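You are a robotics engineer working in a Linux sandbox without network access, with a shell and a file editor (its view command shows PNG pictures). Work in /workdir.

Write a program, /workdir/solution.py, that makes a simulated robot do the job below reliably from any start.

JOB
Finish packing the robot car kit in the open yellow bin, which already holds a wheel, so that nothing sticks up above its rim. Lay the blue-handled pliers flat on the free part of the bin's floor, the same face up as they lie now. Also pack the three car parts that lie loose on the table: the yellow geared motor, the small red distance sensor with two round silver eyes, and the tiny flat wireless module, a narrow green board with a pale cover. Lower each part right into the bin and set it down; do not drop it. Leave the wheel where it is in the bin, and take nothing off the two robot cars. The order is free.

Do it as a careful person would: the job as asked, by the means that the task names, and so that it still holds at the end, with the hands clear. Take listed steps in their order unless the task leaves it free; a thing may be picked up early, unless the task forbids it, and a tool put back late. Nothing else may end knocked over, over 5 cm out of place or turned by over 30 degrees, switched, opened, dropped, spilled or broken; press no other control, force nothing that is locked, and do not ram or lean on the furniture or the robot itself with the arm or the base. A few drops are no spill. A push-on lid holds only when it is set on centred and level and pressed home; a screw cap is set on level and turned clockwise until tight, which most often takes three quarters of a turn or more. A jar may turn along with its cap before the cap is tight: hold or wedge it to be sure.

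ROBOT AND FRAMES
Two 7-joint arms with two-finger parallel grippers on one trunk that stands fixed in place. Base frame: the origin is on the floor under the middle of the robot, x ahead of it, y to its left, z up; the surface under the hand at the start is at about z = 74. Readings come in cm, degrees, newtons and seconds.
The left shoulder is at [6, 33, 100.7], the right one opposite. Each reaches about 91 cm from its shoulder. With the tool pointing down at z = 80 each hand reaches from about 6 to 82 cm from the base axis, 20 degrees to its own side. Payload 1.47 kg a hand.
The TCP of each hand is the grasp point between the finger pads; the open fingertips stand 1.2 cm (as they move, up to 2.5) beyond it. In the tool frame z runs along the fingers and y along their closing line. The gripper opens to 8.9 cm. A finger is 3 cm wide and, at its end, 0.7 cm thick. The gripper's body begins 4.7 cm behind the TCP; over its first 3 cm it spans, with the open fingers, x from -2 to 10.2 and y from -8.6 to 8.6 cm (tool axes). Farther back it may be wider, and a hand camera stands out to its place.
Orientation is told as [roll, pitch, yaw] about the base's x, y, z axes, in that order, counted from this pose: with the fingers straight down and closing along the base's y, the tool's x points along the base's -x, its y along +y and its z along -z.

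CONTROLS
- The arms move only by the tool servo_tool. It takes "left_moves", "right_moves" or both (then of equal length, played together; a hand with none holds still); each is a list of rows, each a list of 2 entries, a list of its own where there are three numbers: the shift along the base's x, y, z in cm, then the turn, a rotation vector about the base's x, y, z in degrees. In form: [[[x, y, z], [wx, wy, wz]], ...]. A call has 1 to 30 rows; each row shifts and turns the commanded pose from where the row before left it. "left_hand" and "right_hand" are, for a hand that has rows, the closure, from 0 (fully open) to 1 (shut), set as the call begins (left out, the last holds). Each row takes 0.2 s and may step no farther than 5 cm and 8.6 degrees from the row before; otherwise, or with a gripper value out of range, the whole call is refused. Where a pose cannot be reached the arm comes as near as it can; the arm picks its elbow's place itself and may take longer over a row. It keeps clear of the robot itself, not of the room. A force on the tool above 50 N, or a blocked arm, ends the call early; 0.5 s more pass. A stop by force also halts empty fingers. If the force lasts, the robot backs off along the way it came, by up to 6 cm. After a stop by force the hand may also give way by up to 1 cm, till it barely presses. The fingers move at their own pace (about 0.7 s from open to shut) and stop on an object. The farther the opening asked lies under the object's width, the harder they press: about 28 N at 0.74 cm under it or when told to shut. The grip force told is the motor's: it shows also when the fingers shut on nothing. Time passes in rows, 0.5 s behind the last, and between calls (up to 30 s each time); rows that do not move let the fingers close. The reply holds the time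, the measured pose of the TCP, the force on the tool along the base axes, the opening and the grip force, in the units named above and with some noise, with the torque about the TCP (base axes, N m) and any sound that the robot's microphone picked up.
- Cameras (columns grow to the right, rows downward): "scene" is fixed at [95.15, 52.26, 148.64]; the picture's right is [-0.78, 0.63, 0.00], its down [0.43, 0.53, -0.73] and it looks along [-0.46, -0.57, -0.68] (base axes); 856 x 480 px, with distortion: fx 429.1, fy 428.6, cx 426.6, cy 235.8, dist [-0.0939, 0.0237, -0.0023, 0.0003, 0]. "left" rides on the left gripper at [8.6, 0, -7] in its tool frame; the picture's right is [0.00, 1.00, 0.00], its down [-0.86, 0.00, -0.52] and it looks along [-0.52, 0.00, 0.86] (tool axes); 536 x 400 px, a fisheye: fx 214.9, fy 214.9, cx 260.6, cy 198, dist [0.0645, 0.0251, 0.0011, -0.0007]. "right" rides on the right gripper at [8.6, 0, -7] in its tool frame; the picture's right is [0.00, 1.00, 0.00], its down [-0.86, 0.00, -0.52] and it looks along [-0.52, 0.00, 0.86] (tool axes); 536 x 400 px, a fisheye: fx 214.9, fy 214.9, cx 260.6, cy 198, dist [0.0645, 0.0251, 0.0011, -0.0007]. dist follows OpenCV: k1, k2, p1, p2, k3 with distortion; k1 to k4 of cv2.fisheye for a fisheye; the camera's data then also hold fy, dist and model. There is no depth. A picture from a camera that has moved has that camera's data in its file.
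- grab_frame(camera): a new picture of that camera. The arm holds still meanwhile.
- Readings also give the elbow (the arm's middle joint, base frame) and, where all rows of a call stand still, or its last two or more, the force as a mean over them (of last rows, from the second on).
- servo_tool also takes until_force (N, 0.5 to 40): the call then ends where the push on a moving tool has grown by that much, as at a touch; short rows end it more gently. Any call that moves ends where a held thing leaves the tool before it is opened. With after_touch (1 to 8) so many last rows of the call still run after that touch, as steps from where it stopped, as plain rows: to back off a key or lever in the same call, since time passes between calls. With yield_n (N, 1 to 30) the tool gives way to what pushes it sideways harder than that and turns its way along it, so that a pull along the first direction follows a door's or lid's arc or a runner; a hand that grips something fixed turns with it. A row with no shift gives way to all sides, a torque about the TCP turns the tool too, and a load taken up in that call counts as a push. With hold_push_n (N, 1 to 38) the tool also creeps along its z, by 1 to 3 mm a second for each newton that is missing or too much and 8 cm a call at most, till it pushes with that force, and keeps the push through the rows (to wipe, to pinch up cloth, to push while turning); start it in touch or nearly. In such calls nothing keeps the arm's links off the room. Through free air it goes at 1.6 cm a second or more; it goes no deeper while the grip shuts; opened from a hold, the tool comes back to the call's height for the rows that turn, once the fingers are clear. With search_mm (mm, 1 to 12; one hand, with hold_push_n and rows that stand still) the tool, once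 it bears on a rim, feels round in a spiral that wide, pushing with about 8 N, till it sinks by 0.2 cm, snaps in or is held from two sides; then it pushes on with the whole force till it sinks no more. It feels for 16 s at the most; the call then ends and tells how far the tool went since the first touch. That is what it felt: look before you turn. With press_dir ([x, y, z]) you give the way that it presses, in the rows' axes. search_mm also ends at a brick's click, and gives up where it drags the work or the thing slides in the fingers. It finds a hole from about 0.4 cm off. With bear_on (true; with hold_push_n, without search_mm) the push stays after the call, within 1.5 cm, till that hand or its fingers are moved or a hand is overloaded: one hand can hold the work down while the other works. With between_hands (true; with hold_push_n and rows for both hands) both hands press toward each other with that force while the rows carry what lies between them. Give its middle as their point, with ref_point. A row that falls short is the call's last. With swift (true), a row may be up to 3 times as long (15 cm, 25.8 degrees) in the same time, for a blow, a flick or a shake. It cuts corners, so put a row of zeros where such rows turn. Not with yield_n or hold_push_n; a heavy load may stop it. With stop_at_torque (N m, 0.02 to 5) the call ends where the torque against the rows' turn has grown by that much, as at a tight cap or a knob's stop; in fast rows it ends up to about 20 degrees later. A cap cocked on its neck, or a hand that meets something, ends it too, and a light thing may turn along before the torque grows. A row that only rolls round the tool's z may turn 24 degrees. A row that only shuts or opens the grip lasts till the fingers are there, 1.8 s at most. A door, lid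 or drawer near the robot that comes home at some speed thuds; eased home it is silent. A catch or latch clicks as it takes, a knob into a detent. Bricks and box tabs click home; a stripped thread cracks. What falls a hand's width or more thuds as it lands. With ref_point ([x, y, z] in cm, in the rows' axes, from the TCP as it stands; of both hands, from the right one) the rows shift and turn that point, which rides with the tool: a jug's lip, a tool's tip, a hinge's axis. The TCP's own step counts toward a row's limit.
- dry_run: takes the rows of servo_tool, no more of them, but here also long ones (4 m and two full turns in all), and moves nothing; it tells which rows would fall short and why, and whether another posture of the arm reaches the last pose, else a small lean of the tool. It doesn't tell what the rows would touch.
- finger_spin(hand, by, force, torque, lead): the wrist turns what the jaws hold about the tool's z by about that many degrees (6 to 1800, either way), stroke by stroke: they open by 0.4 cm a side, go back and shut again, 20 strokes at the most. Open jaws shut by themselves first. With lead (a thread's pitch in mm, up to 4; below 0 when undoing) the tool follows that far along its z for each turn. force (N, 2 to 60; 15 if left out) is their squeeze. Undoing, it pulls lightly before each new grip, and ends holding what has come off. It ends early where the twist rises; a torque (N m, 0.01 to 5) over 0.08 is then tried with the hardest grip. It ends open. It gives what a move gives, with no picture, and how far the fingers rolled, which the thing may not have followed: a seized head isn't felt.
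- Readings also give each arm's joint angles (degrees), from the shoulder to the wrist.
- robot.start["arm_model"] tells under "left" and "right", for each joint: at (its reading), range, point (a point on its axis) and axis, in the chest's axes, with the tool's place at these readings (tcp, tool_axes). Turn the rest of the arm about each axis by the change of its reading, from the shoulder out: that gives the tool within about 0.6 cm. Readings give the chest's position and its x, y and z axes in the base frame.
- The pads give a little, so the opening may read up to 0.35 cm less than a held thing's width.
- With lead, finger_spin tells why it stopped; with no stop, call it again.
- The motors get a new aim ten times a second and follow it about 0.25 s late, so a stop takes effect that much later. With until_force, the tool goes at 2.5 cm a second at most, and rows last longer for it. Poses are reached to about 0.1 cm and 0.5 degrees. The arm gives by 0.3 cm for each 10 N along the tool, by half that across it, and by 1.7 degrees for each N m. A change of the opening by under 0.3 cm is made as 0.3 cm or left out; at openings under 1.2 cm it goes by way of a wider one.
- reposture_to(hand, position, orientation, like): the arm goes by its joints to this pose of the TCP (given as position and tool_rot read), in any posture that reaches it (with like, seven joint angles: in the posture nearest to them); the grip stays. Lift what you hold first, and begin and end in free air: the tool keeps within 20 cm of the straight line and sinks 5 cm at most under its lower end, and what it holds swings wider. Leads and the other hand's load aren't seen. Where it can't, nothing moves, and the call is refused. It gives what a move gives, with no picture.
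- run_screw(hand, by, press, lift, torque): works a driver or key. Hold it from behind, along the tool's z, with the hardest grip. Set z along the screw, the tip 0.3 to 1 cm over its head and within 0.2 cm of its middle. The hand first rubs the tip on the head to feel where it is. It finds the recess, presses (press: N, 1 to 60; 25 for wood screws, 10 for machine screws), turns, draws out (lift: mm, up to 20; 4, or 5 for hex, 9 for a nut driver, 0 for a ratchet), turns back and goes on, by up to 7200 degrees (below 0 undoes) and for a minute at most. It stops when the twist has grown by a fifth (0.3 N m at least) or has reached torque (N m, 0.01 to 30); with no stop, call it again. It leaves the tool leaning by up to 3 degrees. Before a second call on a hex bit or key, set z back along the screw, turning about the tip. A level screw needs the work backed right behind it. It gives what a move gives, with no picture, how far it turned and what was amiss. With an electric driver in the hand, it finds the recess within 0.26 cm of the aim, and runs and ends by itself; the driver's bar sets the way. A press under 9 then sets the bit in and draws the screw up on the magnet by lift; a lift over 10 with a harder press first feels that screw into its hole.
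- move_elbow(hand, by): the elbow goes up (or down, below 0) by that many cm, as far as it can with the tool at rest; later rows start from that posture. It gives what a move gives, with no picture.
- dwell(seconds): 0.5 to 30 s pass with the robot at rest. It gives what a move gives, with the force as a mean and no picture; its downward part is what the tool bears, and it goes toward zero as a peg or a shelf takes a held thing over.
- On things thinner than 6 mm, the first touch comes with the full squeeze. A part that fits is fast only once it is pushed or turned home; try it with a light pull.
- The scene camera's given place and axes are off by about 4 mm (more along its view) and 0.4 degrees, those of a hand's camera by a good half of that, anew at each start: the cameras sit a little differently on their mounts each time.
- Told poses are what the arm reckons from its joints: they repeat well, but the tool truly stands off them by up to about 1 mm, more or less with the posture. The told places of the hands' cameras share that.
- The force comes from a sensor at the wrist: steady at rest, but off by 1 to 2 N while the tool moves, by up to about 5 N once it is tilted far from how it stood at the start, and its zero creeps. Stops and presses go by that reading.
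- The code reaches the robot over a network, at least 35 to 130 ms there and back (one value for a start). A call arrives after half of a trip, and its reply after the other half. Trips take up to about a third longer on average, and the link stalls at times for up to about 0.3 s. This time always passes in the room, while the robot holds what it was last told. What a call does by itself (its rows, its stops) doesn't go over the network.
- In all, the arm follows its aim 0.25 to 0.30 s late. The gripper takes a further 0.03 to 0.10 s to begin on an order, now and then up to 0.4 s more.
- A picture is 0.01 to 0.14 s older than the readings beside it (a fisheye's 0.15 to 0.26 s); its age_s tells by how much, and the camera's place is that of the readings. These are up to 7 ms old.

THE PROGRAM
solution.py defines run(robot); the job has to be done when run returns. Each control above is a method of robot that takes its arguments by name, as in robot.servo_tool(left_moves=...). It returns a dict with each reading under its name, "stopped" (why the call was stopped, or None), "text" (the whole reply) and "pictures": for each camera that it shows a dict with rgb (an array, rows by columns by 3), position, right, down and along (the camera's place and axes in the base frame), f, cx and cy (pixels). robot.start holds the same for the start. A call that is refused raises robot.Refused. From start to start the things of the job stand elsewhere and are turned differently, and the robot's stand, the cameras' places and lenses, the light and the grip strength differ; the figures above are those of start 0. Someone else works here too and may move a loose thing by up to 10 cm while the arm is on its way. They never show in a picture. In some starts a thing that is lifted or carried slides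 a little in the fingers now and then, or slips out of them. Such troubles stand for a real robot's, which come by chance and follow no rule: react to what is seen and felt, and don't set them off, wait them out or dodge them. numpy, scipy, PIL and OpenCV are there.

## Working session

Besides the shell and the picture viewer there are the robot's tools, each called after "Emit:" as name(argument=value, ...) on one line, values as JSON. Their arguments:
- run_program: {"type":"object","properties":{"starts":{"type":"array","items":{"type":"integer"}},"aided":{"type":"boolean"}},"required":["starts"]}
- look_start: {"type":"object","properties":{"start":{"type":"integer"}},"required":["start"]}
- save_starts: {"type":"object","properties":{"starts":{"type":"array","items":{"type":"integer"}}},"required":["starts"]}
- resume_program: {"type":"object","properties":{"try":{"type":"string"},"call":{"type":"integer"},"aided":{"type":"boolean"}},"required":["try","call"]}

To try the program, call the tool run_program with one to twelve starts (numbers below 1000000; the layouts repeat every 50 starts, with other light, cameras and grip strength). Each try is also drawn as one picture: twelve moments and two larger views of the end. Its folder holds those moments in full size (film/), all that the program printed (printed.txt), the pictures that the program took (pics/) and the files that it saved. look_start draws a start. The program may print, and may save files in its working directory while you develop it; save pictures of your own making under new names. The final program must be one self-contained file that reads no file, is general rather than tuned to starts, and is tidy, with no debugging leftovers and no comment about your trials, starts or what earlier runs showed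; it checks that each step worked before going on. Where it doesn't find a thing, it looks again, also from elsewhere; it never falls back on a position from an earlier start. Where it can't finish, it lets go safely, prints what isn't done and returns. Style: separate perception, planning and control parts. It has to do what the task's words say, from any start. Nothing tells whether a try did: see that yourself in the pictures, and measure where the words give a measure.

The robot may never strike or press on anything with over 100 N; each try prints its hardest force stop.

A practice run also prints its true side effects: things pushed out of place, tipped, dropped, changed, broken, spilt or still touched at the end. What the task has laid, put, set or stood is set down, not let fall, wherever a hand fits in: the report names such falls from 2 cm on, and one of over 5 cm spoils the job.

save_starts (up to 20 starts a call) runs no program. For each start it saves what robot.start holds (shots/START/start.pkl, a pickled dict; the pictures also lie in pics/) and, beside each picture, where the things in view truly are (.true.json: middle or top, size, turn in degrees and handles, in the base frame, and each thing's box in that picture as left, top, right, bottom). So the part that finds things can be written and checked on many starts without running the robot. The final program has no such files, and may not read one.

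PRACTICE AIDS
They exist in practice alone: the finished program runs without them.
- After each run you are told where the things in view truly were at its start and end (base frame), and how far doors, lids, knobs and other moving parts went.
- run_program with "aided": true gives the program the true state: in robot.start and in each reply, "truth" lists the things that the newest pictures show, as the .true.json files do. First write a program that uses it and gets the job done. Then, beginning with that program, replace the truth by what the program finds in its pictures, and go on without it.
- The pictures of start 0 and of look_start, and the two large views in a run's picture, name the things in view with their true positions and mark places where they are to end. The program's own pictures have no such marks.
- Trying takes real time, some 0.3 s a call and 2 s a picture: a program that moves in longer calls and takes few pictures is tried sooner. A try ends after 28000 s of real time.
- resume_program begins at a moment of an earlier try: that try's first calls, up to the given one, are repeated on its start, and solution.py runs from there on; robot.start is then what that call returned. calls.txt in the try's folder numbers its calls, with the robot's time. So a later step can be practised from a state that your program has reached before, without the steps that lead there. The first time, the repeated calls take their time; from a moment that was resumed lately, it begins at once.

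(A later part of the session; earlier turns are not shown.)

```bash
cd /workdir; cat src/h_control.py
```

```text
# ======================================================================================================
# Control
# ======================================================================================================

class Setback(Exception):
    """A step did not work out and has to be tried afresh."""


class DeadEnd(Setback):
    """A setback that trying again will not mend."""


class Link:
    """The robot and its newest readings."""

    def __init__(self, robot):
        self.robot = robot
        self.readings = robot.start

    def call(self, control, **arguments):
        try:
            self.readings = getattr(self.robot, control)(**arguments)
        except self.robot.Refused as refusal:
            raise Setback(f"{control} was refused: {refusal}") from refusal
        return self.readings["stopped"]


class Arm:
    """One arm with its gripper, its camera and what it holds."""
    STILL = [[0.0, 0.0, 0.0], [0.0, 0.0, 0.0]]

    def __init__(self, link, name):
        self.link, self.name = link, name
        self.kinematics = Kinematics(link.robot.start, name)
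        self.camera = Camera(link.robot.start["pictures"][name], self.pose)
        self.side = np.sign(self.kinematics.shoulder[1])
        self.load = None

    def reading(self, key):
        return np.array(self.link.readings[f"{self.name}_{key}"], float)

    @property
    def pose(self):
        return Pose(self.reading("position"), tool_axes(*self.reading("tool_rot")[::-1]))

    @property
    def joints(self):
        return np.radians(self.reading("joint angles"))

    @property
    def opening(self):
        return float(np.clip(self.reading("grip_width"), 0.0, FULL_OPENING))

    @property
    def points(self):
        return self.load.points if self.load else hand_points(round(self.opening, 1))

    def call(self, control, **arguments):
        """Use a control and make sure that the load is still there afterwards."""
        stopped = self.link.call(control, **arguments)
        if self.load and stopped:
            self.link.call("dwell", seconds=0.8)
        if self.load and self.opening < 0.25:
            self.load = None
            raise Setback("it slipped out of the fingers")
        return stopped

    def servo(self, rows, **options):
        for first in range(0, len(rows), 30):
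            stopped = self.call("servo_tool", **{f"{self.name}_moves": rows[first:first + 30]}, **options)
            if stopped:
                return stopped
        return None

    def follow(self, poses, **options):
        """Go through closely spaced poses; tells why the move was cut short, if it was."""
        rows = [[(b.position - a.position).tolist(), Rotation.from_matrix(b.axes @ a.axes.T).as_rotvec(degrees=True).tolist()]
                for a, b in zip([self.pose] + poses, poses)]
        return self.servo(rows, **options)

    def travel(self, poses, **options):
        """Go through closely spaced poses and check that the tool got to the last."""
        stopped = self.follow(poses, **options)
        if not stopped and not alike(self.pose, poses[-1], 0.25, 1.2) and alike(self.pose, poses[-1], 3.0, 15.0):
            stopped = self.follow(blend(self.pose, poses[-1], 1.0), **options)
        if stopped or not alike(self.pose, poses[-1], 0.5, 2.5):
            raise Setback(stopped or "the tool did not get to its pose")

    def move(self, pose, spacing=3.5, **options):
        self.travel(blend(self.pose, pose, spacing), **options)

    def swing(self, pose):
        """Go to a pose high above the table by the joints, ending with the elbow up."""
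        joints = self.kinematics.solve(pose)
        if joints is None:
            raise Setback("a pose is out of reach")
        stopped = self.call("reposture_to", hand=self.name, position=pose.position.tolist(),
                            orientation=tool_angles(pose.axes)[::-1].tolist(), like=np.degrees(joints).tolist())
        if stopped:
            raise Setback(stopped)

    def set_opening(self, opening):
        self.servo([self.STILL] * 2, **{f"{self.name}_hand": float(np.clip(1 - opening / FULL_OPENING, 0, 1))})

    def release(self, play):
        """Open the fingers by a little and return where that leaves the thing."""
        sighting, self.load = self.load.sighting(self.pose), None
        self.set_opening(self.opening + play)
        return sighting

    def feel_down(self, depth, force):
        """Creep down until something is touched; tells whether it was."""
        return self.servo([[[0.0, 0.0, -0.08], [0.0, 0.0, 0.0]]] * int(np.ceil(depth / 0.08)), until_force=force) is not None

    def picture(self):
        self.call("dwell", seconds=0.5)
        return self.link.robot.grab_frame(camera=self.name)["pictures"][self.name], self.pose, self.opening

    def look(self):
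        return View(self.camera, *self.picture())

    def parking(self):
        return Pose(np.array([28.0, 45.0 * self.side, SAFE_Z + 10]), tool_axes(120 * self.side))


class Team:
    """Both arms. One at a time works over the table while the other waits at the side."""

    def __init__(self, robot):
        link = Link(robot)
        self.arms = {name: Arm(link, name) for name in ("left", "right")}
        self.active = None
        self.scene = None

    def rise(self, arm):
        """Take the hand up to where it can swing freely."""
        if lowest(arm.pose, arm.points) < SAFE_Z - 0.6:
            top = self.scene and way_up(arm.kinematics, self.scene.obstacle_field(), arm.pose, arm.points, SAFE_Z)
            arm.move(top or at_height(arm.pose, arm.points, SAFE_Z))

    def park(self, arm):
        if not alike(arm.pose, arm.parking(), 2.0):
            self.rise(arm)
            arm.swing(arm.parking())

    def bring(self, arm, pose, opening):
        """Bring an empty hand to a pose high above the table."""
        for other in self.arms.values():
            if other is not arm:
                self.park(other)
        self.active = arm
        self.rise(arm)
        if abs(arm.opening - opening) > 0.3:
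            arm.set_opening(opening)
        arm.swing(pose)

    def picture_from(self, arm, place, tilts):
        """A picture with the camera high above the table, or None where the arm cannot get there."""
        pose = viewpoint(arm.kinematics, arm.camera.mount, np.r_[place[:2], TABLE_Z], tilts)
        if pose is None:
            return None
        try:
            self.bring(arm, pose, FULL_OPENING)
        except Setback:
            return None
        return arm.picture()

    def low_picture_from(self, arm, place):
        """A slanting picture from low over the table, or None where there is no room for that."""
        poses = low_viewpoint(arm.kinematics, arm.camera.mount, self.scene.obstacle_field(), np.r_[place[:2], TABLE_Z])
        if poses is None:
            return None
        try:
            self.bring(arm, poses[0], NARROW_OPENING)
            arm.move(poses[1])
        except Setback:
            return None
        return arm.picture()

    def nearest_arm(self, place):
        return min(self.arms.values(), key=lambda arm: np.linalg.norm(place - arm.kinematics.shoulder) - 8 * (arm is self.active))


class Scout:
    """Takes the pictures and keeps the scene up to date."""
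    SEEN = 0.48

    def __init__(self, team):
        self.team = team
        self.matchers = {kind: Matcher(kind) for kind in KINDS}
        self.mistakes = {kind: [] for kind in KINDS}
        self.scene = None

    def sweep(self, arm):
        """Pictures of this arm's half of the table."""
        for x, y in ((42, 37), (63, 37), (84, 37), (84, 12), (63, 12), (42, 12)):
            picture = self.team.picture_from(arm, [x, y * arm.side], (15, 0, 31) if x < 50 else (31, 40))
            if picture is not None:
                yield picture

    def survey(self):
        """Calibrate the cameras, find the bin and the things, and map the free room."""
        arms = self.team.arms.values()
        first = {arm: (arm.link.robot.start["pictures"][arm.name], arm.pose, arm.opening) for arm in arms}
        views = []
        for arm in arms:
            pictures = [first[arm], *self.sweep(arm)]
            arm.camera.calibrate([picture for picture, _, _ in pictures])
            views += [View(arm.camera, *picture) for picture in pictures]
        bin_pose = find_bin(views)
        if bin_pose is None:
            raise Setback("the bin is not to be seen")
        self.scene = self.team.scene = Scene(bin_pose, find_wheel(views, bin_pose))
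        for kind in KINDS:
            self.note(self.sightings(kind, views), kind.sure)
        for view in views:
            self.map(view)

    def sightings(self, kind, views, expected=None, in_shade=False):
        """Where on the table the views may show a thing, best first."""
        def allowed(place):
            return (not self.scene.in_bin(place) and (not expected or np.linalg.norm(place - expected.position) < 16)
                    and all(np.linalg.norm(place - wrong) > 3.5 for wrong in self.mistakes[kind]))

        hints = [expected] if expected else ShadeMatcher().hints(views, allowed) if in_shade and kind is MODULE else []
        return self.matchers[kind].search(views, allowed, hints)

    def note(self, sightings, least):
        """Enter the best of the sightings in the scene if it scores high enough; tells whether it did."""
        if not sightings or sightings[0].score < least:
            return False
        self.scene.loose[sightings[0].kind] = sightings[0]
        return True

    def map(self, view):
        in_sight = [sighting for kind, sighting in self.scene.loose.items() if self.matchers[kind].scores(view, [sighting.pose])[0][0] > 0.4]
        self.scene.clutter.carve(view, in_sight, self.scene.bin_pose)

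    def look_over(self, arm):
        return (View(arm.camera, *picture) for picture in self.sweep(arm))

    def look_around(self, place):
        """Views from above and about a place, one at a time."""
        arm = self.team.nearest_arm(place)
        axes = turn(bearing(place - arm.kinematics.shoulder))
        for offset in ((0, 0), (6, 9), (6, -9), (-10, 8), (-10, -8), (12, 0)):
            picture = self.team.picture_from(arm, place + axes @ [*offset, 0], (31, 45, 15, 0))
            if picture is not None:
                view = View(arm.camera, *picture)
                self.map(view)
                yield view

    def look_low(self, places):
        """Views from low over those of the places where there is room, one at a time."""
        for place in places:
            arm = self.team.nearest_arm(place)
            picture = self.team.low_picture_from(arm, place)
            if picture is not None:
                view = View(arm.camera, *picture)
                self.map(view)
                yield view

    def look_closely(self, place):
        """Low views of a place from the sides that face the robot."""
        axes = turn(bearing(place - self.team.nearest_arm(place).kinematics.shoulder))
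        return self.look_low(place + axes @ [*offset, 0] for offset in ((-15, 0), (-11, 8), (-11, -8), (-9, 0), (-5, 5), (-5, -5)))

    def look_under(self):
        """Low views of the edges of the tall clutter, which may hide something."""
        places = lattice(steps(40, -40, 10), steps(50, 80, 10), [TABLE_Z])[:, [1, 0, 2]]
        return self.look_low(places[self.scene.clutter.distances(self.scene.bin_pose)(places + [14, 0, 8]) < 1.0])

    def locate(self, kind):
        """Look for a thing until sure of it: where it was last, all over the table, under the clutter's edges,
        and at last closely at each of the likeliest places."""
        last = self.scene.loose.get(kind)
        if last and last.score:
            return
        views = []
        rounds = [itertools.islice(self.look_around(last.pose.position), 3)] if last else []
        rounds += [self.look_over(arm) for arm in sorted(self.team.arms.values(), key=lambda arm: arm is not self.team.active)]
        for more in rounds:
            views += more
            if self.note(self.sightings(kind, views), kind.sure):
                return
        views += self.look_under()
        likely = []
        for sighting in self.sightings(kind, views, in_shade=True):
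            if self.note([sighting], kind.sure):
                return
            if len(likely) < 3 and all(np.linalg.norm(sighting.pose.position - place) > 5 for place in likely):
                likely.append(sighting.pose.position)
        for place in likely:
            views += itertools.islice(self.look_closely(place), 4)
        if not self.note(self.sightings(kind, views, in_shade=True), self.SEEN):
            raise DeadEnd("it is not to be seen")

    def measure_load(self, arm):
        """Correct the place of the held thing in the fingers from a picture."""
        found = self.matchers[arm.load.kind].refine([arm.look()], arm.load.sighting(arm.pose).pose)
        if found.score > self.SEEN:
            arm.load = replace(arm.load, held=arm.pose.inverse() @ found.pose)

    def measure_bin(self, view, carried):
        """Measure the bin afresh from a view just above it."""
        pose = refit_bin(view, self.scene.bin_pose, carried)
        if pose is None:
            raise Setback("the bin is not where it was")
        self.scene.bin_pose = pose

    def confirm(self, kind):
        """Look into the bin for a thing just set down."""
        bin_pose = self.scene.bin_pose
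        for y in (-4, 4):
            self.team.picture_from(self.team.active, bin_pose.apply([0, y, 36]), (31, 15, 0))


class Packer:
    """Handles one thing at a time: picks it up, carries it and sets it down."""
    TRIES = 6

    def __init__(self, team, scout):
        self.team, self.scout, self.scene = team, scout, scout.scene
        self.shunned = {kind: [] for kind in KINDS}

    @property
    def chains(self):
        return {name: arm.kinematics for name, arm in self.team.arms.items()}

    def plan(self, kind):
        """Plan a pick, looking at the thing's surroundings from more sides while they seem tight; None if they are."""
        self.scout.locate(kind)
        place = self.scene.loose[kind].pose.position
        from_above, from_low = self.scout.look_around(place), self.scout.look_closely(place)
        for views, bearable in ((from_above, 1.2), (from_above, 1.2), (from_low, 4.0), (from_low, 4.0), ((), np.inf)):
            plan = plan_pick(self.scene, self.scene.loose[kind], self.chains, self.team.active.name, self.shunned[kind])
            if plan is not None and plan.strain + (plan.target is None) * REGRASP_COST <= bearable:
                return plan
            list(itertools.islice(views, 3))
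        return None

    def close_in(self, arm, plan):
        """Bring the hand to the stand-off and return the thing's pose as seen from there."""
        grasp, kind = plan.grasp, plan.grasp.kind
        expected = self.scene.loose[kind].pose
        self.team.bring(arm, plan.entry, grasp.opening)
        arm.move(grasp.approach(expected)[0])
        view = arm.look()
        self.scene.guess(kind, expected)
        found = self.scout.sightings(kind, [view], expected)
        if not self.scout.note([sighting for sighting in found if alike(sighting.pose, expected, 1.5, 15.0)], self.scout.SEEN):
            self.scout.note(found, kind.sure)
            raise Setback("it does not lie as it did")
        self.scout.map(view)
        thing = self.scene.loose[kind].pose
        if grasp_room(grasp, thing, self.scene.obstacle_field(kind)) < 0.1:
            raise Setback("the hand has no room there")
        return thing

    def pinch(self, arm, grasp, thing):
        """Go down until the fingertips touch the surface, then close on the thing and lift it a little."""
        approach, tool = grasp.approach(thing), grasp.tool_pose(thing)
        try:
            arm.move(approach[0])
            arm.move(approach[-1], 0.5, until_force=5.0)
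            touched = arm.feel_down(LAST_DESCENT + 1.0, 2.5)
            if not touched or arm.pose.position[2] > tool.position[2] + 0.3:
                raise Setback("the fingertips did not meet the surface where it should be")
            growth = (tip_reach(grasp.site.width) - tip_reach(grasp.opening)) * -tool.axes[2, 2]
            arm.servo([[[0.0, 0.0, 0.1 + max(growth, 0.0)], [0.0, 0.0, 0.0]]])
            arm.set_opening(0.0)
            if abs(arm.opening - grasp.site.width) > 0.55:
                raise Setback(f"the fingers closed to {arm.opening:.1f} cm")
        except Setback:
            arm.set_opening(max(grasp.opening, arm.opening + RELEASE_PLAY))
            arm.travel(through([arm.pose, arm.pose.shifted(UP * LAST_DESCENT), approach[0]], 1.0))
            raise
        load = grasp.load(thing)
        held = arm.pose.inverse() @ tool @ load.held
        arm.load = replace(load, held=held.shifted([0, -held.apply(grasp.site.point)[1], 0]), width=arm.opening)
        del self.scene.loose[grasp.kind]
        raised = arm.pose.shifted(UP * 0.4)
        arm.travel(through([arm.pose, raised, lift_off(self.scene.obstacle_field(), arm.load, raised)], 1.0))

    def carry(self, arm, goal):
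        poses = plan_carry(self.scene, arm.kinematics, arm.load, arm.pose, arm.joints, goal)
        if poses is not None:
            arm.travel(poses)
            return
        top = way_up(arm.kinematics, self.scene.obstacle_field(), goal, arm.points, SAFE_Z)
        if top is None:
            raise Setback("there is no clear way to carry it")
        self.team.rise(arm)
        arm.swing(top)
        arm.travel(through([arm.pose, arm.load.cradled(top), top, goal]) if arm.load.site.free_side else blend(arm.pose, goal, 3.0))

    def lower(self, arm, pose, depth):
        """Lower the load until it bears on something. If that is not near the pose, take it up again."""
        start = arm.pose
        touched = (arm.follow(blend(start, pose.shifted(UP * 1.2), 0.5), until_force=5.0)
                   or arm.feel_down(1.2 + depth, 3.0))
        if touched and arm.pose.position[2] < pose.position[2] + 1.3:
            return True
        arm.move(start, 2.0)
        return False

    def stow(self, arm, plan):
        """Carry the load into the bin, set it down and take the hand out."""
        self.carry(arm, over_bin(self.scene.bin_pose @ plan.target, arm.points))
        shunned = []
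        for _ in range(3):
            self.scout.measure_bin(arm.look(), arm.load.sighting(arm.pose))
            target = plan_set_down(self.scene, arm.kinematics, arm.load, arm.pose, plan.level, shunned)
            if target is None:
                break
            pose = self.scene.bin_pose @ target
            if not alike(arm.pose, over_bin(pose, arm.points), 3.0, 20.0):
                self.carry(arm, over_bin(pose, arm.points))
            arm.move(over_bin(pose, arm.points))
            if self.lower(arm, pose, plan.level + 0.8):
                sighting = arm.release(RELEASE_PLAY)
                self.scene.packed[sighting.kind] = self.scene.bin_pose.inverse() @ sighting.pose
                arm.move(over_bin(arm.pose, arm.points), 1.0)
                return
            shunned.append(target)
        raise Setback("it could not be set down in the bin")

    def put_on_table(self, arm, tool):
        """Set the load down at an open place near the given tool pose, where it can be taken anew."""
        pose = open_place(self.scene, arm.kinematics, arm.load, tool)
        if pose is None:
            raise Setback("there is no open place for it")
        self.carry(arm, pose.shifted(UP * 4.0))
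        if not self.lower(arm, pose, 1.2):
            raise Setback("it did not come to rest on the table")
        sighting = arm.release(2.0)
        self.scene.guess(sighting.kind, sighting.pose)
        arm.move(arm.pose.shifted(UP * 0.5 - arm.pose.axes[:, 2] * STAND_OFF), 2.0)

    def let_go(self, arm, tool):
        """Get rid of the load without letting it fall: on the open table, else on whatever is below."""
        try:
            self.put_on_table(arm, tool)
        except Setback:
            if arm.load:
                start = arm.pose
                arm.follow(blend(start, at_height(start, arm.points, TABLE_Z - 1.0), 0.3), until_force=3.0)
                arm.release(RELEASE_PLAY)
                arm.move(start, 2.0)

    def rake(self, arm, stroke):
        """Make a stroke with the held pliers. They give a little in the fingers as their jaws come to rest on the table."""
        self.carry(arm, stroke.tool_poses(arm.load)[0].shifted(UP * 2.5))
        self.scout.measure_load(arm)
        tools = stroke.tool_poses(arm.load)
        arm.move(tools[0].shifted(UP * 1.5))
        arm.follow(blend(arm.pose, tools[0].shifted(-0.6 * UP), 0.15), until_force=4.0)
        lift = UP * (arm.pose.position[2] + 0.12 - tools[0].position[2])
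        self.scene.guess(stroke.thing.kind, stroke.track[-1])
        arm.travel(through([arm.pose] + [tool.shifted(lift) for tool in tools], 0.4), until_force=6.0)
        arm.move(arm.pose.shifted(UP * 2.0))

    def handle(self, plan, use):
        """Pick a thing up and use it. Whatever is still in the fingers afterwards goes back on the table."""
        arm, kind = self.team.arms[plan.hand], plan.grasp.kind
        thing = self.close_in(arm, plan)
        try:
            self.pinch(arm, plan.grasp, thing)
            use(arm)
        except Setback:
            self.shunned[kind].append(plan.grasp)
            self.scene.guess(kind, thing)
            raise
        finally:
            if arm.load:
                self.let_go(arm, plan.grasp.tool_pose(thing))

    def make_room(self, kind):
        """A plan to pick a thing up. While the hand has no room at it, it is raked out with the pliers."""
        for _ in range(self.TRIES):
            plan = self.plan(kind)
            if plan is not None:
                return plan
            if kind is PLIERS or PLIERS in self.scene.packed:
                break
            self.scout.locate(PLIERS)
            pick, stroke = plan_rake(self.scene, self.scene.loose[kind], self.chains, self.shunned[PLIERS])
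            if pick is None:
                break
            self.handle(pick, functools.partial(self.rake, stroke=stroke))
        raise DeadEnd("there is no room for the hand at it")

    def pack(self, kind):
        """One go at a thing. It ends in the bin, or at a better place on the table."""
        plan = self.make_room(kind)
        self.handle(plan, lambda arm: plan.target and self.stow(arm, plan))
        if kind in self.scene.packed:
            self.scout.confirm(kind)
        return kind in self.scene.packed

    def persist(self, step, kind):
        """Repeat a step until it tells that it is done."""
        for _ in range(self.TRIES):
            try:
                if step(kind):
                    return
            except Setback as setback:
                print(f"{kind.name}: {setback}")
                if isinstance(setback, DeadEnd):
                    return


def run(robot):
    team = Team(robot)
    scout = Scout(team)
    scout.survey()
    packer = Packer(team, scout)
    for kind in (MOTOR, SENSOR):
        packer.persist(packer.make_room, kind)
    for kind in KINDS:
        packer.persist(packer.pack, kind)
    team.park(team.active)
```

```bash
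cd /workdir; cat src/a_head.py src/b_geometry.py src/bb_things.py src/c_view.py
```

```text
"""Pack the pliers, the geared motor, the distance sensor and the wireless module into the yellow bin.

Parts: geometry (hand, arm, things, bin), perception (hand cameras only), planning (grasps, set-downs,
viewpoints) and control (moves and the job itself). Lengths are in cm, angles in degrees, forces in N.
"""
import functools
import heapq
import itertools
from dataclasses import dataclass, field, replace

import cv2
import numpy as np
from scipy import ndimage
from scipy.optimize import minimize
from scipy.spatial.transform import Rotation

# ======================================================================================================
# Geometry
# ======================================================================================================

TABLE_Z = 74.0
FULL_OPENING = 8.9
FINGERS_DOWN = np.diag([-1.0, 1.0, -1.0])
UP = np.array([0.0, 0.0, 1.0])


def turn(yaw=0.0, pitch=0.0, roll=0.0):
    return Rotation.from_euler("ZYX", [yaw, pitch, roll], degrees=True).as_matrix()


def tool_axes(yaw, tilt=0.0, lean=0.0):
    """Tool axes as columns. Tilt raises the camera's side, lean turns about the fingers' width."""
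    return turn(yaw, tilt, lean) @ FINGERS_DOWN


def tool_angles(axes):
    """Yaw, tilt and lean of the tool."""
    return Rotation.from_matrix(axes @ FINGERS_DOWN).as_euler("ZYX", degrees=True)


def wrap(angle):
    return (angle + 180.0) % 360.0 - 180.0


def bearing(vector):
    return float(np.degrees(np.arctan2(vector[1], vector[0])))


def heading(angle):
    return turn(angle)[:, 0]


def steps(low, high, spacing):
    return np.linspace(low, high, int(np.ceil(abs(high - low) / spacing - 1e-6)) + 1)


def lattice(*axes):
    return np.stack(np.meshgrid(*axes, indexing="ij"), -1).reshape(-1, len(axes)).astype(float)


def segment(a, b, spacing):
    a, b = np.asarray(a, float), np.asarray(b, float)
    return np.linspace(a, b, len(steps(0, np.linalg.norm(b - a), spacing)))


def polyline(corners, spacing):
    return np.vstack([segment(a, b, spacing) for a, b in zip(corners[:-1], corners[1:])])


def box_surface(x, y, z, spacing):
    points = lattice(*(steps(*span, spacing) for span in (x, y, z)))
    low, high = points.min(0), points.max(0)
    return points[(np.isclose(points, low) | np.isclose(points, high)).any(1)]


@dataclass
class Pose:
    """A place and axes (as columns) in the frame of whatever holds it."""
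    position: np.ndarray
    axes: np.ndarray

    def apply(self, points):
        return np.asarray(points, float) @ self.axes.T + self.position

    def inverse(self):
        return Pose(-self.position @ self.axes, self.axes.T)

    def shifted(self, shift):
        return Pose(self.position + np.asarray(shift, float), self.axes)

    def __matmul__(self, other):
        return Pose(self.apply(other.position), self.axes @ other.axes)


def angle_between(first, second):
    return np.degrees(np.arccos(np.clip(((first * second).sum() - 1) / 2, -1, 1)))


def alike(a, b, distance=0.8, angle=25.0):
    return np.linalg.norm(a.position - b.position) < distance and angle_between(a.axes, b.axes) < angle


def flat_pose(x, y, yaw, z=TABLE_Z):
    return Pose(np.array([x, y, z], float), turn(yaw))


def tip_reach(opening):
    """How far the fingertips stand beyond the TCP; the linkage pushes them out as they close."""
    return np.sqrt(5.5 ** 2 - (opening / 2 - 0.9) ** 2) - 3.0


def finger_parts(opening):
    """Point sets of the tips, shanks and links of both fingers, in the tool frame."""
    tip, inner = tip_reach(opening), opening / 2
    knuckle = np.array([0.0, 5.3 + 0.42 * opening, -3.6 - 0.25 * opening])
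    link = polyline([[0, inner + 0.2, tip - 4], [0, inner + 1.5, tip - 3.3], knuckle,
                     [0, 5.0, knuckle[2] - 2.3]], 0.7)
    parts = [box_surface((-1.5, 1.5), (inner, inner + 0.7), (tip - 1.0, tip), 0.75),
             box_surface((-1.5, 1.5), (inner, inner + 1.0), (tip - 4.0, tip - 1.0), 1.0),
             np.vstack([link + [side, 0, 0] for side in (-0.6, 0.6)])]
    return parts + [part * [1, -1, 1] for part in parts]


def body_points():
    """Surface points of the gripper's body, its camera and the wrist flange, in the tool frame."""
    parts = [box_surface((-5.7, -3.3), (-1.6, 1.6), (-11.6, -8.0), 1.2),
             lattice(steps(-2, 3, 1.7), steps(-4, 4, 1.6), [-4.6]),
             segment([3.6, 0, -11.3], [8, 0, -8.4], 0.6)]
    for z in steps(-4.6, -15.1, 1.0):
        share = (-4.6 - z) / 10.5
        back, front = -2 - 1.7 * share, 3 + 0.7 * share
        half, cut = 5.25 - 0.55 * share ** 2, 0.8 + 1.7 * share
        side = polyline([[back, 0, z], [back, half - cut, z], [back + cut, half, z], [front - cut, half, z],
                         [front, half - cut, z], [front, 0, z]], 1.3)
        parts += [side, side * [1, -1, 1]]
    for y in (-1.3, 0.0, 1.3):
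        parts.append(polyline([[7.4, y, -7.5], [9.6, y, -6.3], [10.9, y, -8.3], [8.9, y, -9.5], [7.4, y, -7.5]], 1.0))
    circle = np.array([heading(angle) for angle in range(0, 360, 20)])
    parts += [circle * 4.6 + [0, 0, z] for z in steps(-16.5, -28.5, 1.5)]
    return np.unique(np.vstack(parts).round(2), axis=0)


BODY_POINTS = body_points()


@functools.lru_cache(maxsize=None)
def hand_points(opening):
    return np.vstack(finger_parts(opening) + [BODY_POINTS])


class Kinematics:
    """One arm's chain, built from the robot's own model."""

    def __init__(self, start, hand):
        model = start["arm_model"][hand]
        chest = Pose(np.array(start["chest position"]), np.array(start["chest axes"]).T)
        self.at = np.radians(model["at"])
        self.low, self.high = np.radians(model["range"]).T + [[0.06], [-0.06]]
        self.high[3] = min(self.high[3], np.radians(170))
        self.points = chest.apply(model["point"])
        self.axes = np.array(model["axis"]) @ chest.axes.T
        self.axes /= np.linalg.norm(self.axes, axis=1, keepdims=True)
        self.tool = chest @ Pose(np.array(model["tcp"]),
                                 Rotation.from_matrix(np.array(model["tool_axes"]).T).as_matrix())
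        self.shoulder = self.points[0]

    def forward(self, joints):
        """The tool's pose, and a point on and the direction of each joint's axis."""
        rotation, shift = np.eye(3), np.zeros(3)
        points, axes = np.zeros((7, 3)), np.zeros((7, 3))
        for i, step in enumerate(Rotation.from_rotvec(self.axes * (joints - self.at)[:, None]).as_matrix()):
            points[i], axes[i] = rotation @ self.points[i] + shift, rotation @ self.axes[i]
            rotation = rotation @ step
            shift = points[i] - rotation @ self.points[i]
        return Pose(shift, rotation) @ self.tool, points, axes

    def tracks(self, joints, poses):
        """Whether the arm can go through the poses without a jump of its joints or a straight wrist."""
        for pose in poses:
            last, joints = joints, self.solve(pose, joints)
            if joints is None or np.abs(joints - last).max() > 0.7 or joints[5] < 0.1:
                return False
        return True

    def elbow_up(self, pose):
        """Rough joint angles for a pose, with the elbow up."""
        azimuth = bearing(pose.position - 28 * pose.axes[:, 2] - self.shoulder)
        joints = np.array([np.radians(azimuth) * self.axes[0, 2], 0.3, 0.0, 1.6, 0.0, 1.2, 0.0])
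        tool, _, axes = self.forward(joints)
        joints[6] = np.radians(wrap(tool_angles(pose.axes)[0] - tool_angles(tool.axes)[0])) * np.sign(axes[6, 2])
        return joints

    def solve(self, pose, near=None):
        """Joint angles (radians) for the pose, elbow up or near the given ones; None where it is out of reach."""
        joints = self.elbow_up(pose) if near is None else near
        for _ in range(40):
            joints = np.clip(joints, self.low, self.high)
            tool, points, axes = self.forward(joints)
            error = np.r_[pose.position - tool.position,
                          20 * Rotation.from_matrix(pose.axes @ tool.axes.T).as_rotvec()]
            if np.linalg.norm(error) < 0.05:
                return joints
            jacobian = np.vstack([np.cross(axes, tool.position - points).T, 20 * axes.T])
            jacobian[:, 2] = 0.0
            step = np.linalg.solve(jacobian.T @ jacobian + 0.5 * np.eye(7), jacobian.T @ error)
            joints = joints + step * min(1.0, 0.4 / np.abs(step).max())
        return None


@dataclass
class Block:
    colour: str
    pose: Pose
    half: np.ndarray

    def distance(self, points):
        """Signed distance of points from the block."""
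        beyond = np.abs(self.pose.inverse().apply(points)) - self.half
        return np.linalg.norm(np.maximum(beyond, 0), axis=-1) + np.minimum(beyond.max(-1), 0)


def block(colour, x, y, z):
    spans = np.array([x, y, z], float)
    return Block(colour, Pose(spans.mean(1), np.eye(3)), np.ptp(spans, axis=1) / 2)


def bar(colour, a, b, width, height):
    """A block lying along the level line from a to b."""
    a, b = np.array(a, float), np.array(b, float)
    return Block(colour, Pose(np.r_[(a + b) / 2, 0.0], turn(bearing(b - a))),
                 np.array([np.linalg.norm(b - a), width, height]) / 2)


@dataclass
class Site:
    """A place to pinch a thing, in its own frame: the line to close along and the width met there.

    On one handle of the pliers, `free_side` points to the other handle. That side has to ride higher,
    or the hinge swings open.
    """
    point: tuple
    across: tuple
    width: float
    cost: float = 0.0
    free_side: tuple = None


@dataclass(eq=False)
class Kind:
    """A thing to pack: coloured blocks about its middle, with x along its length.

    A match that scores `sure` or more is beyond doubt. The slot is the place in the bin that leaves room for
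    the others, with x counted toward the wheel's side; for the pliers it is how far their front half may reach that way.
    """
    name: str
    blocks: list
    key_colour: str
    key_points: list
    key_area: tuple
    rolls: tuple
    sites: list
    grain: float
    sure: float
    slot: tuple

    @functools.lru_cache(maxsize=None)
    def points(self, spacing=0.6):
        return np.vstack([part.pose.apply(box_surface(*np.c_[-part.half, part.half], spacing)) for part in self.blocks])

    def distance(self, points):
        return np.min([part.distance(points) for part in self.blocks], axis=0)

    def resting(self, x, y, yaw, roll, floor=TABLE_Z):
        """Its pose when it lies on a level surface, rolled about its length."""
        axes = turn(yaw, 0, roll)
        return Pose(np.array([x, y, floor - (self.points(20.0) @ axes[2]).min()]), axes)


PLIERS = Kind(
    "pliers",
    [part for side in (1, -1) for part in (
        bar("blue", (-8.5, 2.0 * side), (-2.6, 2.0 * side), 1.25, 1.3),
        bar("blue", (-2.6, 2.0 * side), (1.5, 1.4 * side), 1.3, 1.3),
        bar("metal", (1.5, 1.35 * side), (3.8, 0.5 * side), 0.8, 0.9))]
    + [block("metal", (3.5, 6.2), (-1.15, 1.15), (-0.8, 0.5)), block("metal", (6.2, 8.6), (-0.65, 0.65), (-0.4, 0.4))],
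    "blue", [(-3.5, 1.9, 0), (-3.5, -1.9, 0), (-3.5, 0, 0)], (4.0, 45.0), (0,),
    [Site((along, 1.92 * side, 0), (0.1 * side, 1, 0), 1.44, cost, (0, -side, 0))
     for side in (1, -1) for along, cost in ((-2.0, 0.0), (-3.2, 0.4))], 0.25, 0.77, (-1.0, 0.0))
MOTOR = Kind(
    "geared motor",
    [block("yellow", (-0.4, 3.15), (-0.92, 0.92), (-1.1, 1.1)), block("yellow", (-1.55, -0.4), (-0.9, 0.9), (-0.9, 0.9)),
     block("metal", (-2.6, -1.55), (-0.75, 0.75), (-0.9, 0.9)), block("dark", (-3.1, -2.6), (-0.75, 0.75), (-0.85, 0.85))],
    "yellow", [(0.8, 0, 0)], (4.0, 22.0), (0,),
    [Site((along, 0, 0), (0, 1, 0), 1.83, cost) for along, cost in ((0.5, 0.0), (1.8, 0.5), (-0.6, 0.6))]
    + [Site((0, 0, 0), (1, 0, 0), 6.35, 1.5)], 0.15, 0.61, (3.3, -0.3))
SENSOR = Kind(
    "distance sensor",
    [block("red", (-2.25, 2.25), (0.45, 0.65), (-1.05, 1.05))]
    + [block("metal", (middle - 0.72, middle + 0.72), (-0.8, 0.45), (-0.7, 0.7)) for middle in (-1.0, 1.0)],
    "red", [(0, 0.55, 0)], (0.3, 14.0), (17, 90, -90),
    [Site((0, 0, 0), (0, 1, 0), 1.6), Site((0, 0, 0), (0, 0, 1), 2.1), Site((0, 0.2, 0), (1, 0, 0), 4.5, 0.5)], 0.12, 0.74, (3.8, -4.2))
MODULE = Kind(
    "wireless module",
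    [block("dark", (-1.9, -0.8), (-0.78, 0.78), (-0.25, 0.0)), block("white", (-0.8, 1.1), (-0.8, 0.8), (-0.25, 0.2)),
     block("green", (1.1, 1.87), (-0.78, 0.78), (-0.25, -0.05))],
    "green", [(1.5, 0, 0)], (0.2, 3.5), (0,),
    [Site((along, 0, 0), (0, 1, 0), 1.6, cost) for along, cost in ((0.0, 0.0), (-1.15, 0.6), (1.15, 0.6))]
    + [Site((0, 0, 0), (1, 0, 0), 3.8, 0.8)], 0.12, 0.59, (3.8, -8.2))
KINDS = (MODULE, PLIERS, MOTOR, SENSOR)

# The bin, in a frame on the table under its middle; its low front faces -y.
RIM_HEIGHT = 12.3
FLOOR_HEIGHT = 0.4
BIN_FACES = {"side": (1, 0, 0, 7.8), "back": (0, 1, 0, 12.2), "front": (0, -1, 0, 12.2), "top": (0, 0, 1, 0), "foot": (0, 0, -1, 0)}
HALF_OUTLINE = [
    ((7.47, -11.74, 12.3), (7.47, 11.65, 12.3), "side", "top"), ((0, 11.65, 12.3), (7.47, 11.65, 12.3), "back", "top"),
    ((7.11, -11.01, 0), (7.11, 11.14, 0), "side", "foot"), ((0, 11.14, 0), (7.11, 11.14, 0), "back", "foot"),
    ((0, -11.01, 0), (7.11, -11.01, 0), "front", "foot"), ((7.11, 11.14, 0), (7.47, 11.65, 12.3), "side", "back"),
    ((7.11, -11.01, 0), (7.47, -11.74, 12.3), "side", "front"), ((0, -11.75, 6.36), (6.5, -11.75, 6.36), "front", "top"),
    ((6.5, -11.75, 6.36), (6.5, -11.74, 12.3), "front", "top")]
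BIN_EDGES = np.array([np.multiply(edge[:2], [side, 1, 1]) for side in (1, -1) for edge in HALF_OUTLINE])
BIN_EDGE_FACES = np.array([[np.multiply(BIN_FACES[face], [side, 1, 1, 1]) for face in edge[2:]]
                           for side in (1, -1) for edge in HALF_OUTLINE])
BIN_WALLS = [block("yellow", *spans) for spans in (
    ((6.85, 7.5), (-11.7, 11.7), (-1, 12.5)), ((-7.5, -6.85), (-11.7, 11.7), (-1, 12.5)),
    ((-7, 7), (11.0, 11.7), (-1, 12.5)), ((-7, 7), (9.3, 11.1), (9.5, 11.3)), ((-7, 7), (-11.7, -10.9), (-1, 6.8)),
    ((6.3, 7.2), (-11.7, -11.0), (-1, 12.5)), ((-7.2, -6.3), (-11.7, -11.0), (-1, 12.5)))]
WHEEL_RADIUS = 3.3
WHEEL_HEIGHT = 2.9

# ======================================================================================================
# Perception
# ======================================================================================================

def sample(image, pixels):
    """Bilinear values of an image at any array of pixel places."""
    flat = np.ascontiguousarray(pixels, np.float32).reshape(-1, 2)
    count = len(flat)
    grid = np.zeros((-(-count // 1024) * 1024, 2), np.float32)
    grid[:count] = flat
    values = cv2.remap(image, grid.reshape(-1, 1024, 2), None, cv2.INTER_LINEAR, borderMode=cv2.BORDER_CONSTANT)
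    return values.reshape((-1,) + image.shape[2:])[:count].reshape(pixels.shape[:-1] + image.shape[2:])


def disc(radius):
    return (np.hypot(*np.mgrid[-radius:radius + 1, -radius:radius + 1]) < radius + 0.5).astype(np.uint8)


class Camera:
    """A hand's fisheye camera: its lens and its mount in the tool frame."""

    def __init__(self, picture, tool):
        self.focal = np.array([picture["f"], picture["fy"]])
        self.centre = np.array([picture["cx"], picture["cy"]])
        self.lens = np.array(picture["dist"], float)
        self.mount = tool.inverse() @ self.told_pose(picture)
        height, width = picture["rgb"].shape[:2]
        self.size = (height, width)
        across = (np.stack(np.meshgrid(np.arange(width), np.arange(height)), -1) - self.centre) / self.focal
        bent = np.linalg.norm(across, axis=-1) + 1e-9
        table = np.linspace(0, 1.6, 400)
        angle = np.interp(bent, self.bend(table), table)
        self.rays = np.dstack([across * (np.sin(angle) / bent)[..., None], np.cos(angle)])
        self.usable = (bent < 1.2) & (across[..., 1] < 0.57)

    @staticmethod
    def told_pose(picture):
        return Pose(np.array(picture["position"], float),
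                    np.array([picture["right"], picture["down"], picture["along"]], float).T)

    def bend(self, angle):
        return angle * np.polyval(np.r_[self.lens[::-1], 1.0], angle * angle)

    def pixels(self, local):
        """Pixel places of points given in the camera's frame."""
        radius = np.hypot(local[..., 0], local[..., 1]) + 1e-9
        scale = self.bend(np.minimum(np.arctan2(radius, local[..., 2]), 1.6)) / radius
        return local[..., :2] * scale[..., None] * self.focal + self.centre

    def tool_pixels(self, points, offset=0.0):
        return self.pixels(self.mount.inverse().apply(points) - offset)

    def calibrate(self, pictures):
        """Find how far the camera sits off its told place, from the outline of the open fingertips."""
        brightest = np.max([picture["rgb"] for picture in pictures], axis=0).mean(2).astype(np.float32)
        bright = cv2.GaussianBlur(np.minimum(brightest, np.percentile(brightest[self.usable], 15)), (0, 0), 0.8)
        tip, inner = tip_reach(FULL_OPENING), FULL_OPENING / 2
        edges = [([1.5, inner + 0.2, tip], [1.5, inner + 0.6, tip]),
                 ([-1.2, inner, tip - 0.1], [1.0, inner, tip - 0.1]),
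                 ([-1.5, inner, tip - 2.4], [-1.5, inner, tip - 0.6])]
        points, normals = [], []
        for side, (a, b) in itertools.product((1, -1), edges):
            line = np.linspace(a, b, 8) * [1, side, 1]
            run = np.gradient(self.tool_pixels(line), axis=0)
            points.append(line)
            normals.append(side * run[:, ::-1] * [1, -1] / np.linalg.norm(run, axis=1, keepdims=True))
        points, normals = np.vstack(points), np.vstack(normals)

        def contrast(offsets, reach):
            pixels = self.tool_pixels(points, offsets[..., None, :])
            return (sample(bright, pixels + reach * normals) - sample(bright, pixels - reach * normals)).mean(-1)

        offset = np.zeros(3)
        for span, reach in ((0.8, 2.0), (0.16, 1.2), (0.04, 1.2)):
            offsets = offset + lattice(*[np.linspace(-span, span, 17)] * 3)
            offset = offsets[np.argmax(contrast(offsets, reach))]
        self.mount = self.mount.shifted(self.mount.axes @ offset)


class View:
    """One picture with its camera's pose, its colours relative to the table's and its bare-table mask."""

    def __init__(self, camera, picture, tool, opening):
        self.camera = camera
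        self.tool = tool
        self.pose = Pose(tool.apply(camera.mount.position), camera.told_pose(picture).axes)
        self.rays = (camera.rays @ self.pose.axes.T).astype(np.float32)
        self.fingers = self.covered([camera.tool_pixels(part) for part in finger_parts(opening)], 1)
        self.visible = camera.usable & ~self.fingers
        logs = np.log(cv2.GaussianBlur(picture["rgb"].astype(np.float32), (0, 0), 0.6) + 10.0)
        light = logs @ np.float32([0.3, 0.5, 0.2])
        colour = np.dstack([light, logs[..., 0] - logs[..., 1], logs[..., 2] - logs[..., 1]])
        slope = np.hypot(*np.gradient(cv2.GaussianBlur(light, (0, 0), 0.9)))
        table = self.table_pixels(colour, slope)
        self.colour = colour - np.median(colour[table], axis=0)
        self.bare = self.bare_table(slope, table)
        self.layers = np.dstack([self.colour, self.visible * (1 + self.bare)]).astype(np.float32)

    def covered(self, outlines, margin):
        """The mask of the hulls of sets of pixel places, widened by a margin."""
        mask = np.zeros(self.camera.size, np.uint8)
        for outline in outlines:
            cv2.fillConvexPoly(mask, cv2.convexHull(outline.round().astype(np.int32)), 1)
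        return cv2.dilate(mask, disc(margin)) > 0

    def patch(self, sighting, margin):
        return self.covered([self.pixels(sighting.pose.apply(sighting.kind.points(20.0)))], margin)

    def table_pixels(self, colour, slope):
        """The bright, smooth and nearly grey pixels below the horizon: mostly the table's top."""
        grey = self.visible & (self.rays[..., 2] < -0.3) & (np.abs(colour[..., 1:]).max(2) < 0.3)
        if grey.sum() < 500:
            return self.visible
        lit = grey & (colour[..., 0] > np.percentile(colour[grey][:, 0], 90) - 0.35)
        return lit & (slope <= np.percentile(slope[lit], 80))

    def bare_table(self, slope, table):
        """Large grey regions without edges or lines; soft shadows count as table."""
        light = self.colour[..., 0]
        tint = np.abs(cv2.GaussianBlur(self.colour, (0, 0), 1.2)[..., 1:]).max(2)
        detail = np.abs(cv2.GaussianBlur(light, (0, 0), 0.8) - cv2.GaussianBlur(light, (0, 0), 1.6))
        smooth = detail < max(0.008, 5.0 * np.median(detail[table])) * (1 - np.minimum(light, 0))
        plain = self.visible & smooth & (slope < 0.045) & (tint < 0.08) & (light > -1.2)
        plain = cv2.morphologyEx(plain.astype(np.uint8), cv2.MORPH_OPEN, np.ones((3, 3), np.uint8))
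        count, labels, stats, _ = cv2.connectedComponentsWithStats(plain, connectivity=4)
        area = stats[:, cv2.CC_STAT_AREA]
        level = np.bincount(labels.ravel(), light.ravel(), count) / np.maximum(area, 1)
        keep = (area > 500) & (level > -0.6)
        keep[0] = False
        return keep[labels]

    def evenly_lit(self):
        """The layers with each pixel's light taken against that of its neighbourhood."""
        light = self.colour[..., 0]
        ground = cv2.medianBlur(np.clip(200 + 60 * light, 0, 255).astype(np.uint8), 31).astype(np.float32)
        return np.dstack([1.3 * (light - (cv2.GaussianBlur(ground, (0, 0), 2) - 200) / 60), self.layers[..., 1:]])

    def pixels(self, points):
        return self.camera.pixels((points - self.pose.position) @ self.pose.axes)

    def ground(self, mask, height=0.0):
        """Where the rays of the masked pixels meet the level that high above the table."""
        rays = self.rays[mask]
        length = (TABLE_Z + height - self.pose.position[2]) / np.minimum(rays[:, 2], -1e-3)
        return self.pose.position + rays * length[:, None]
```

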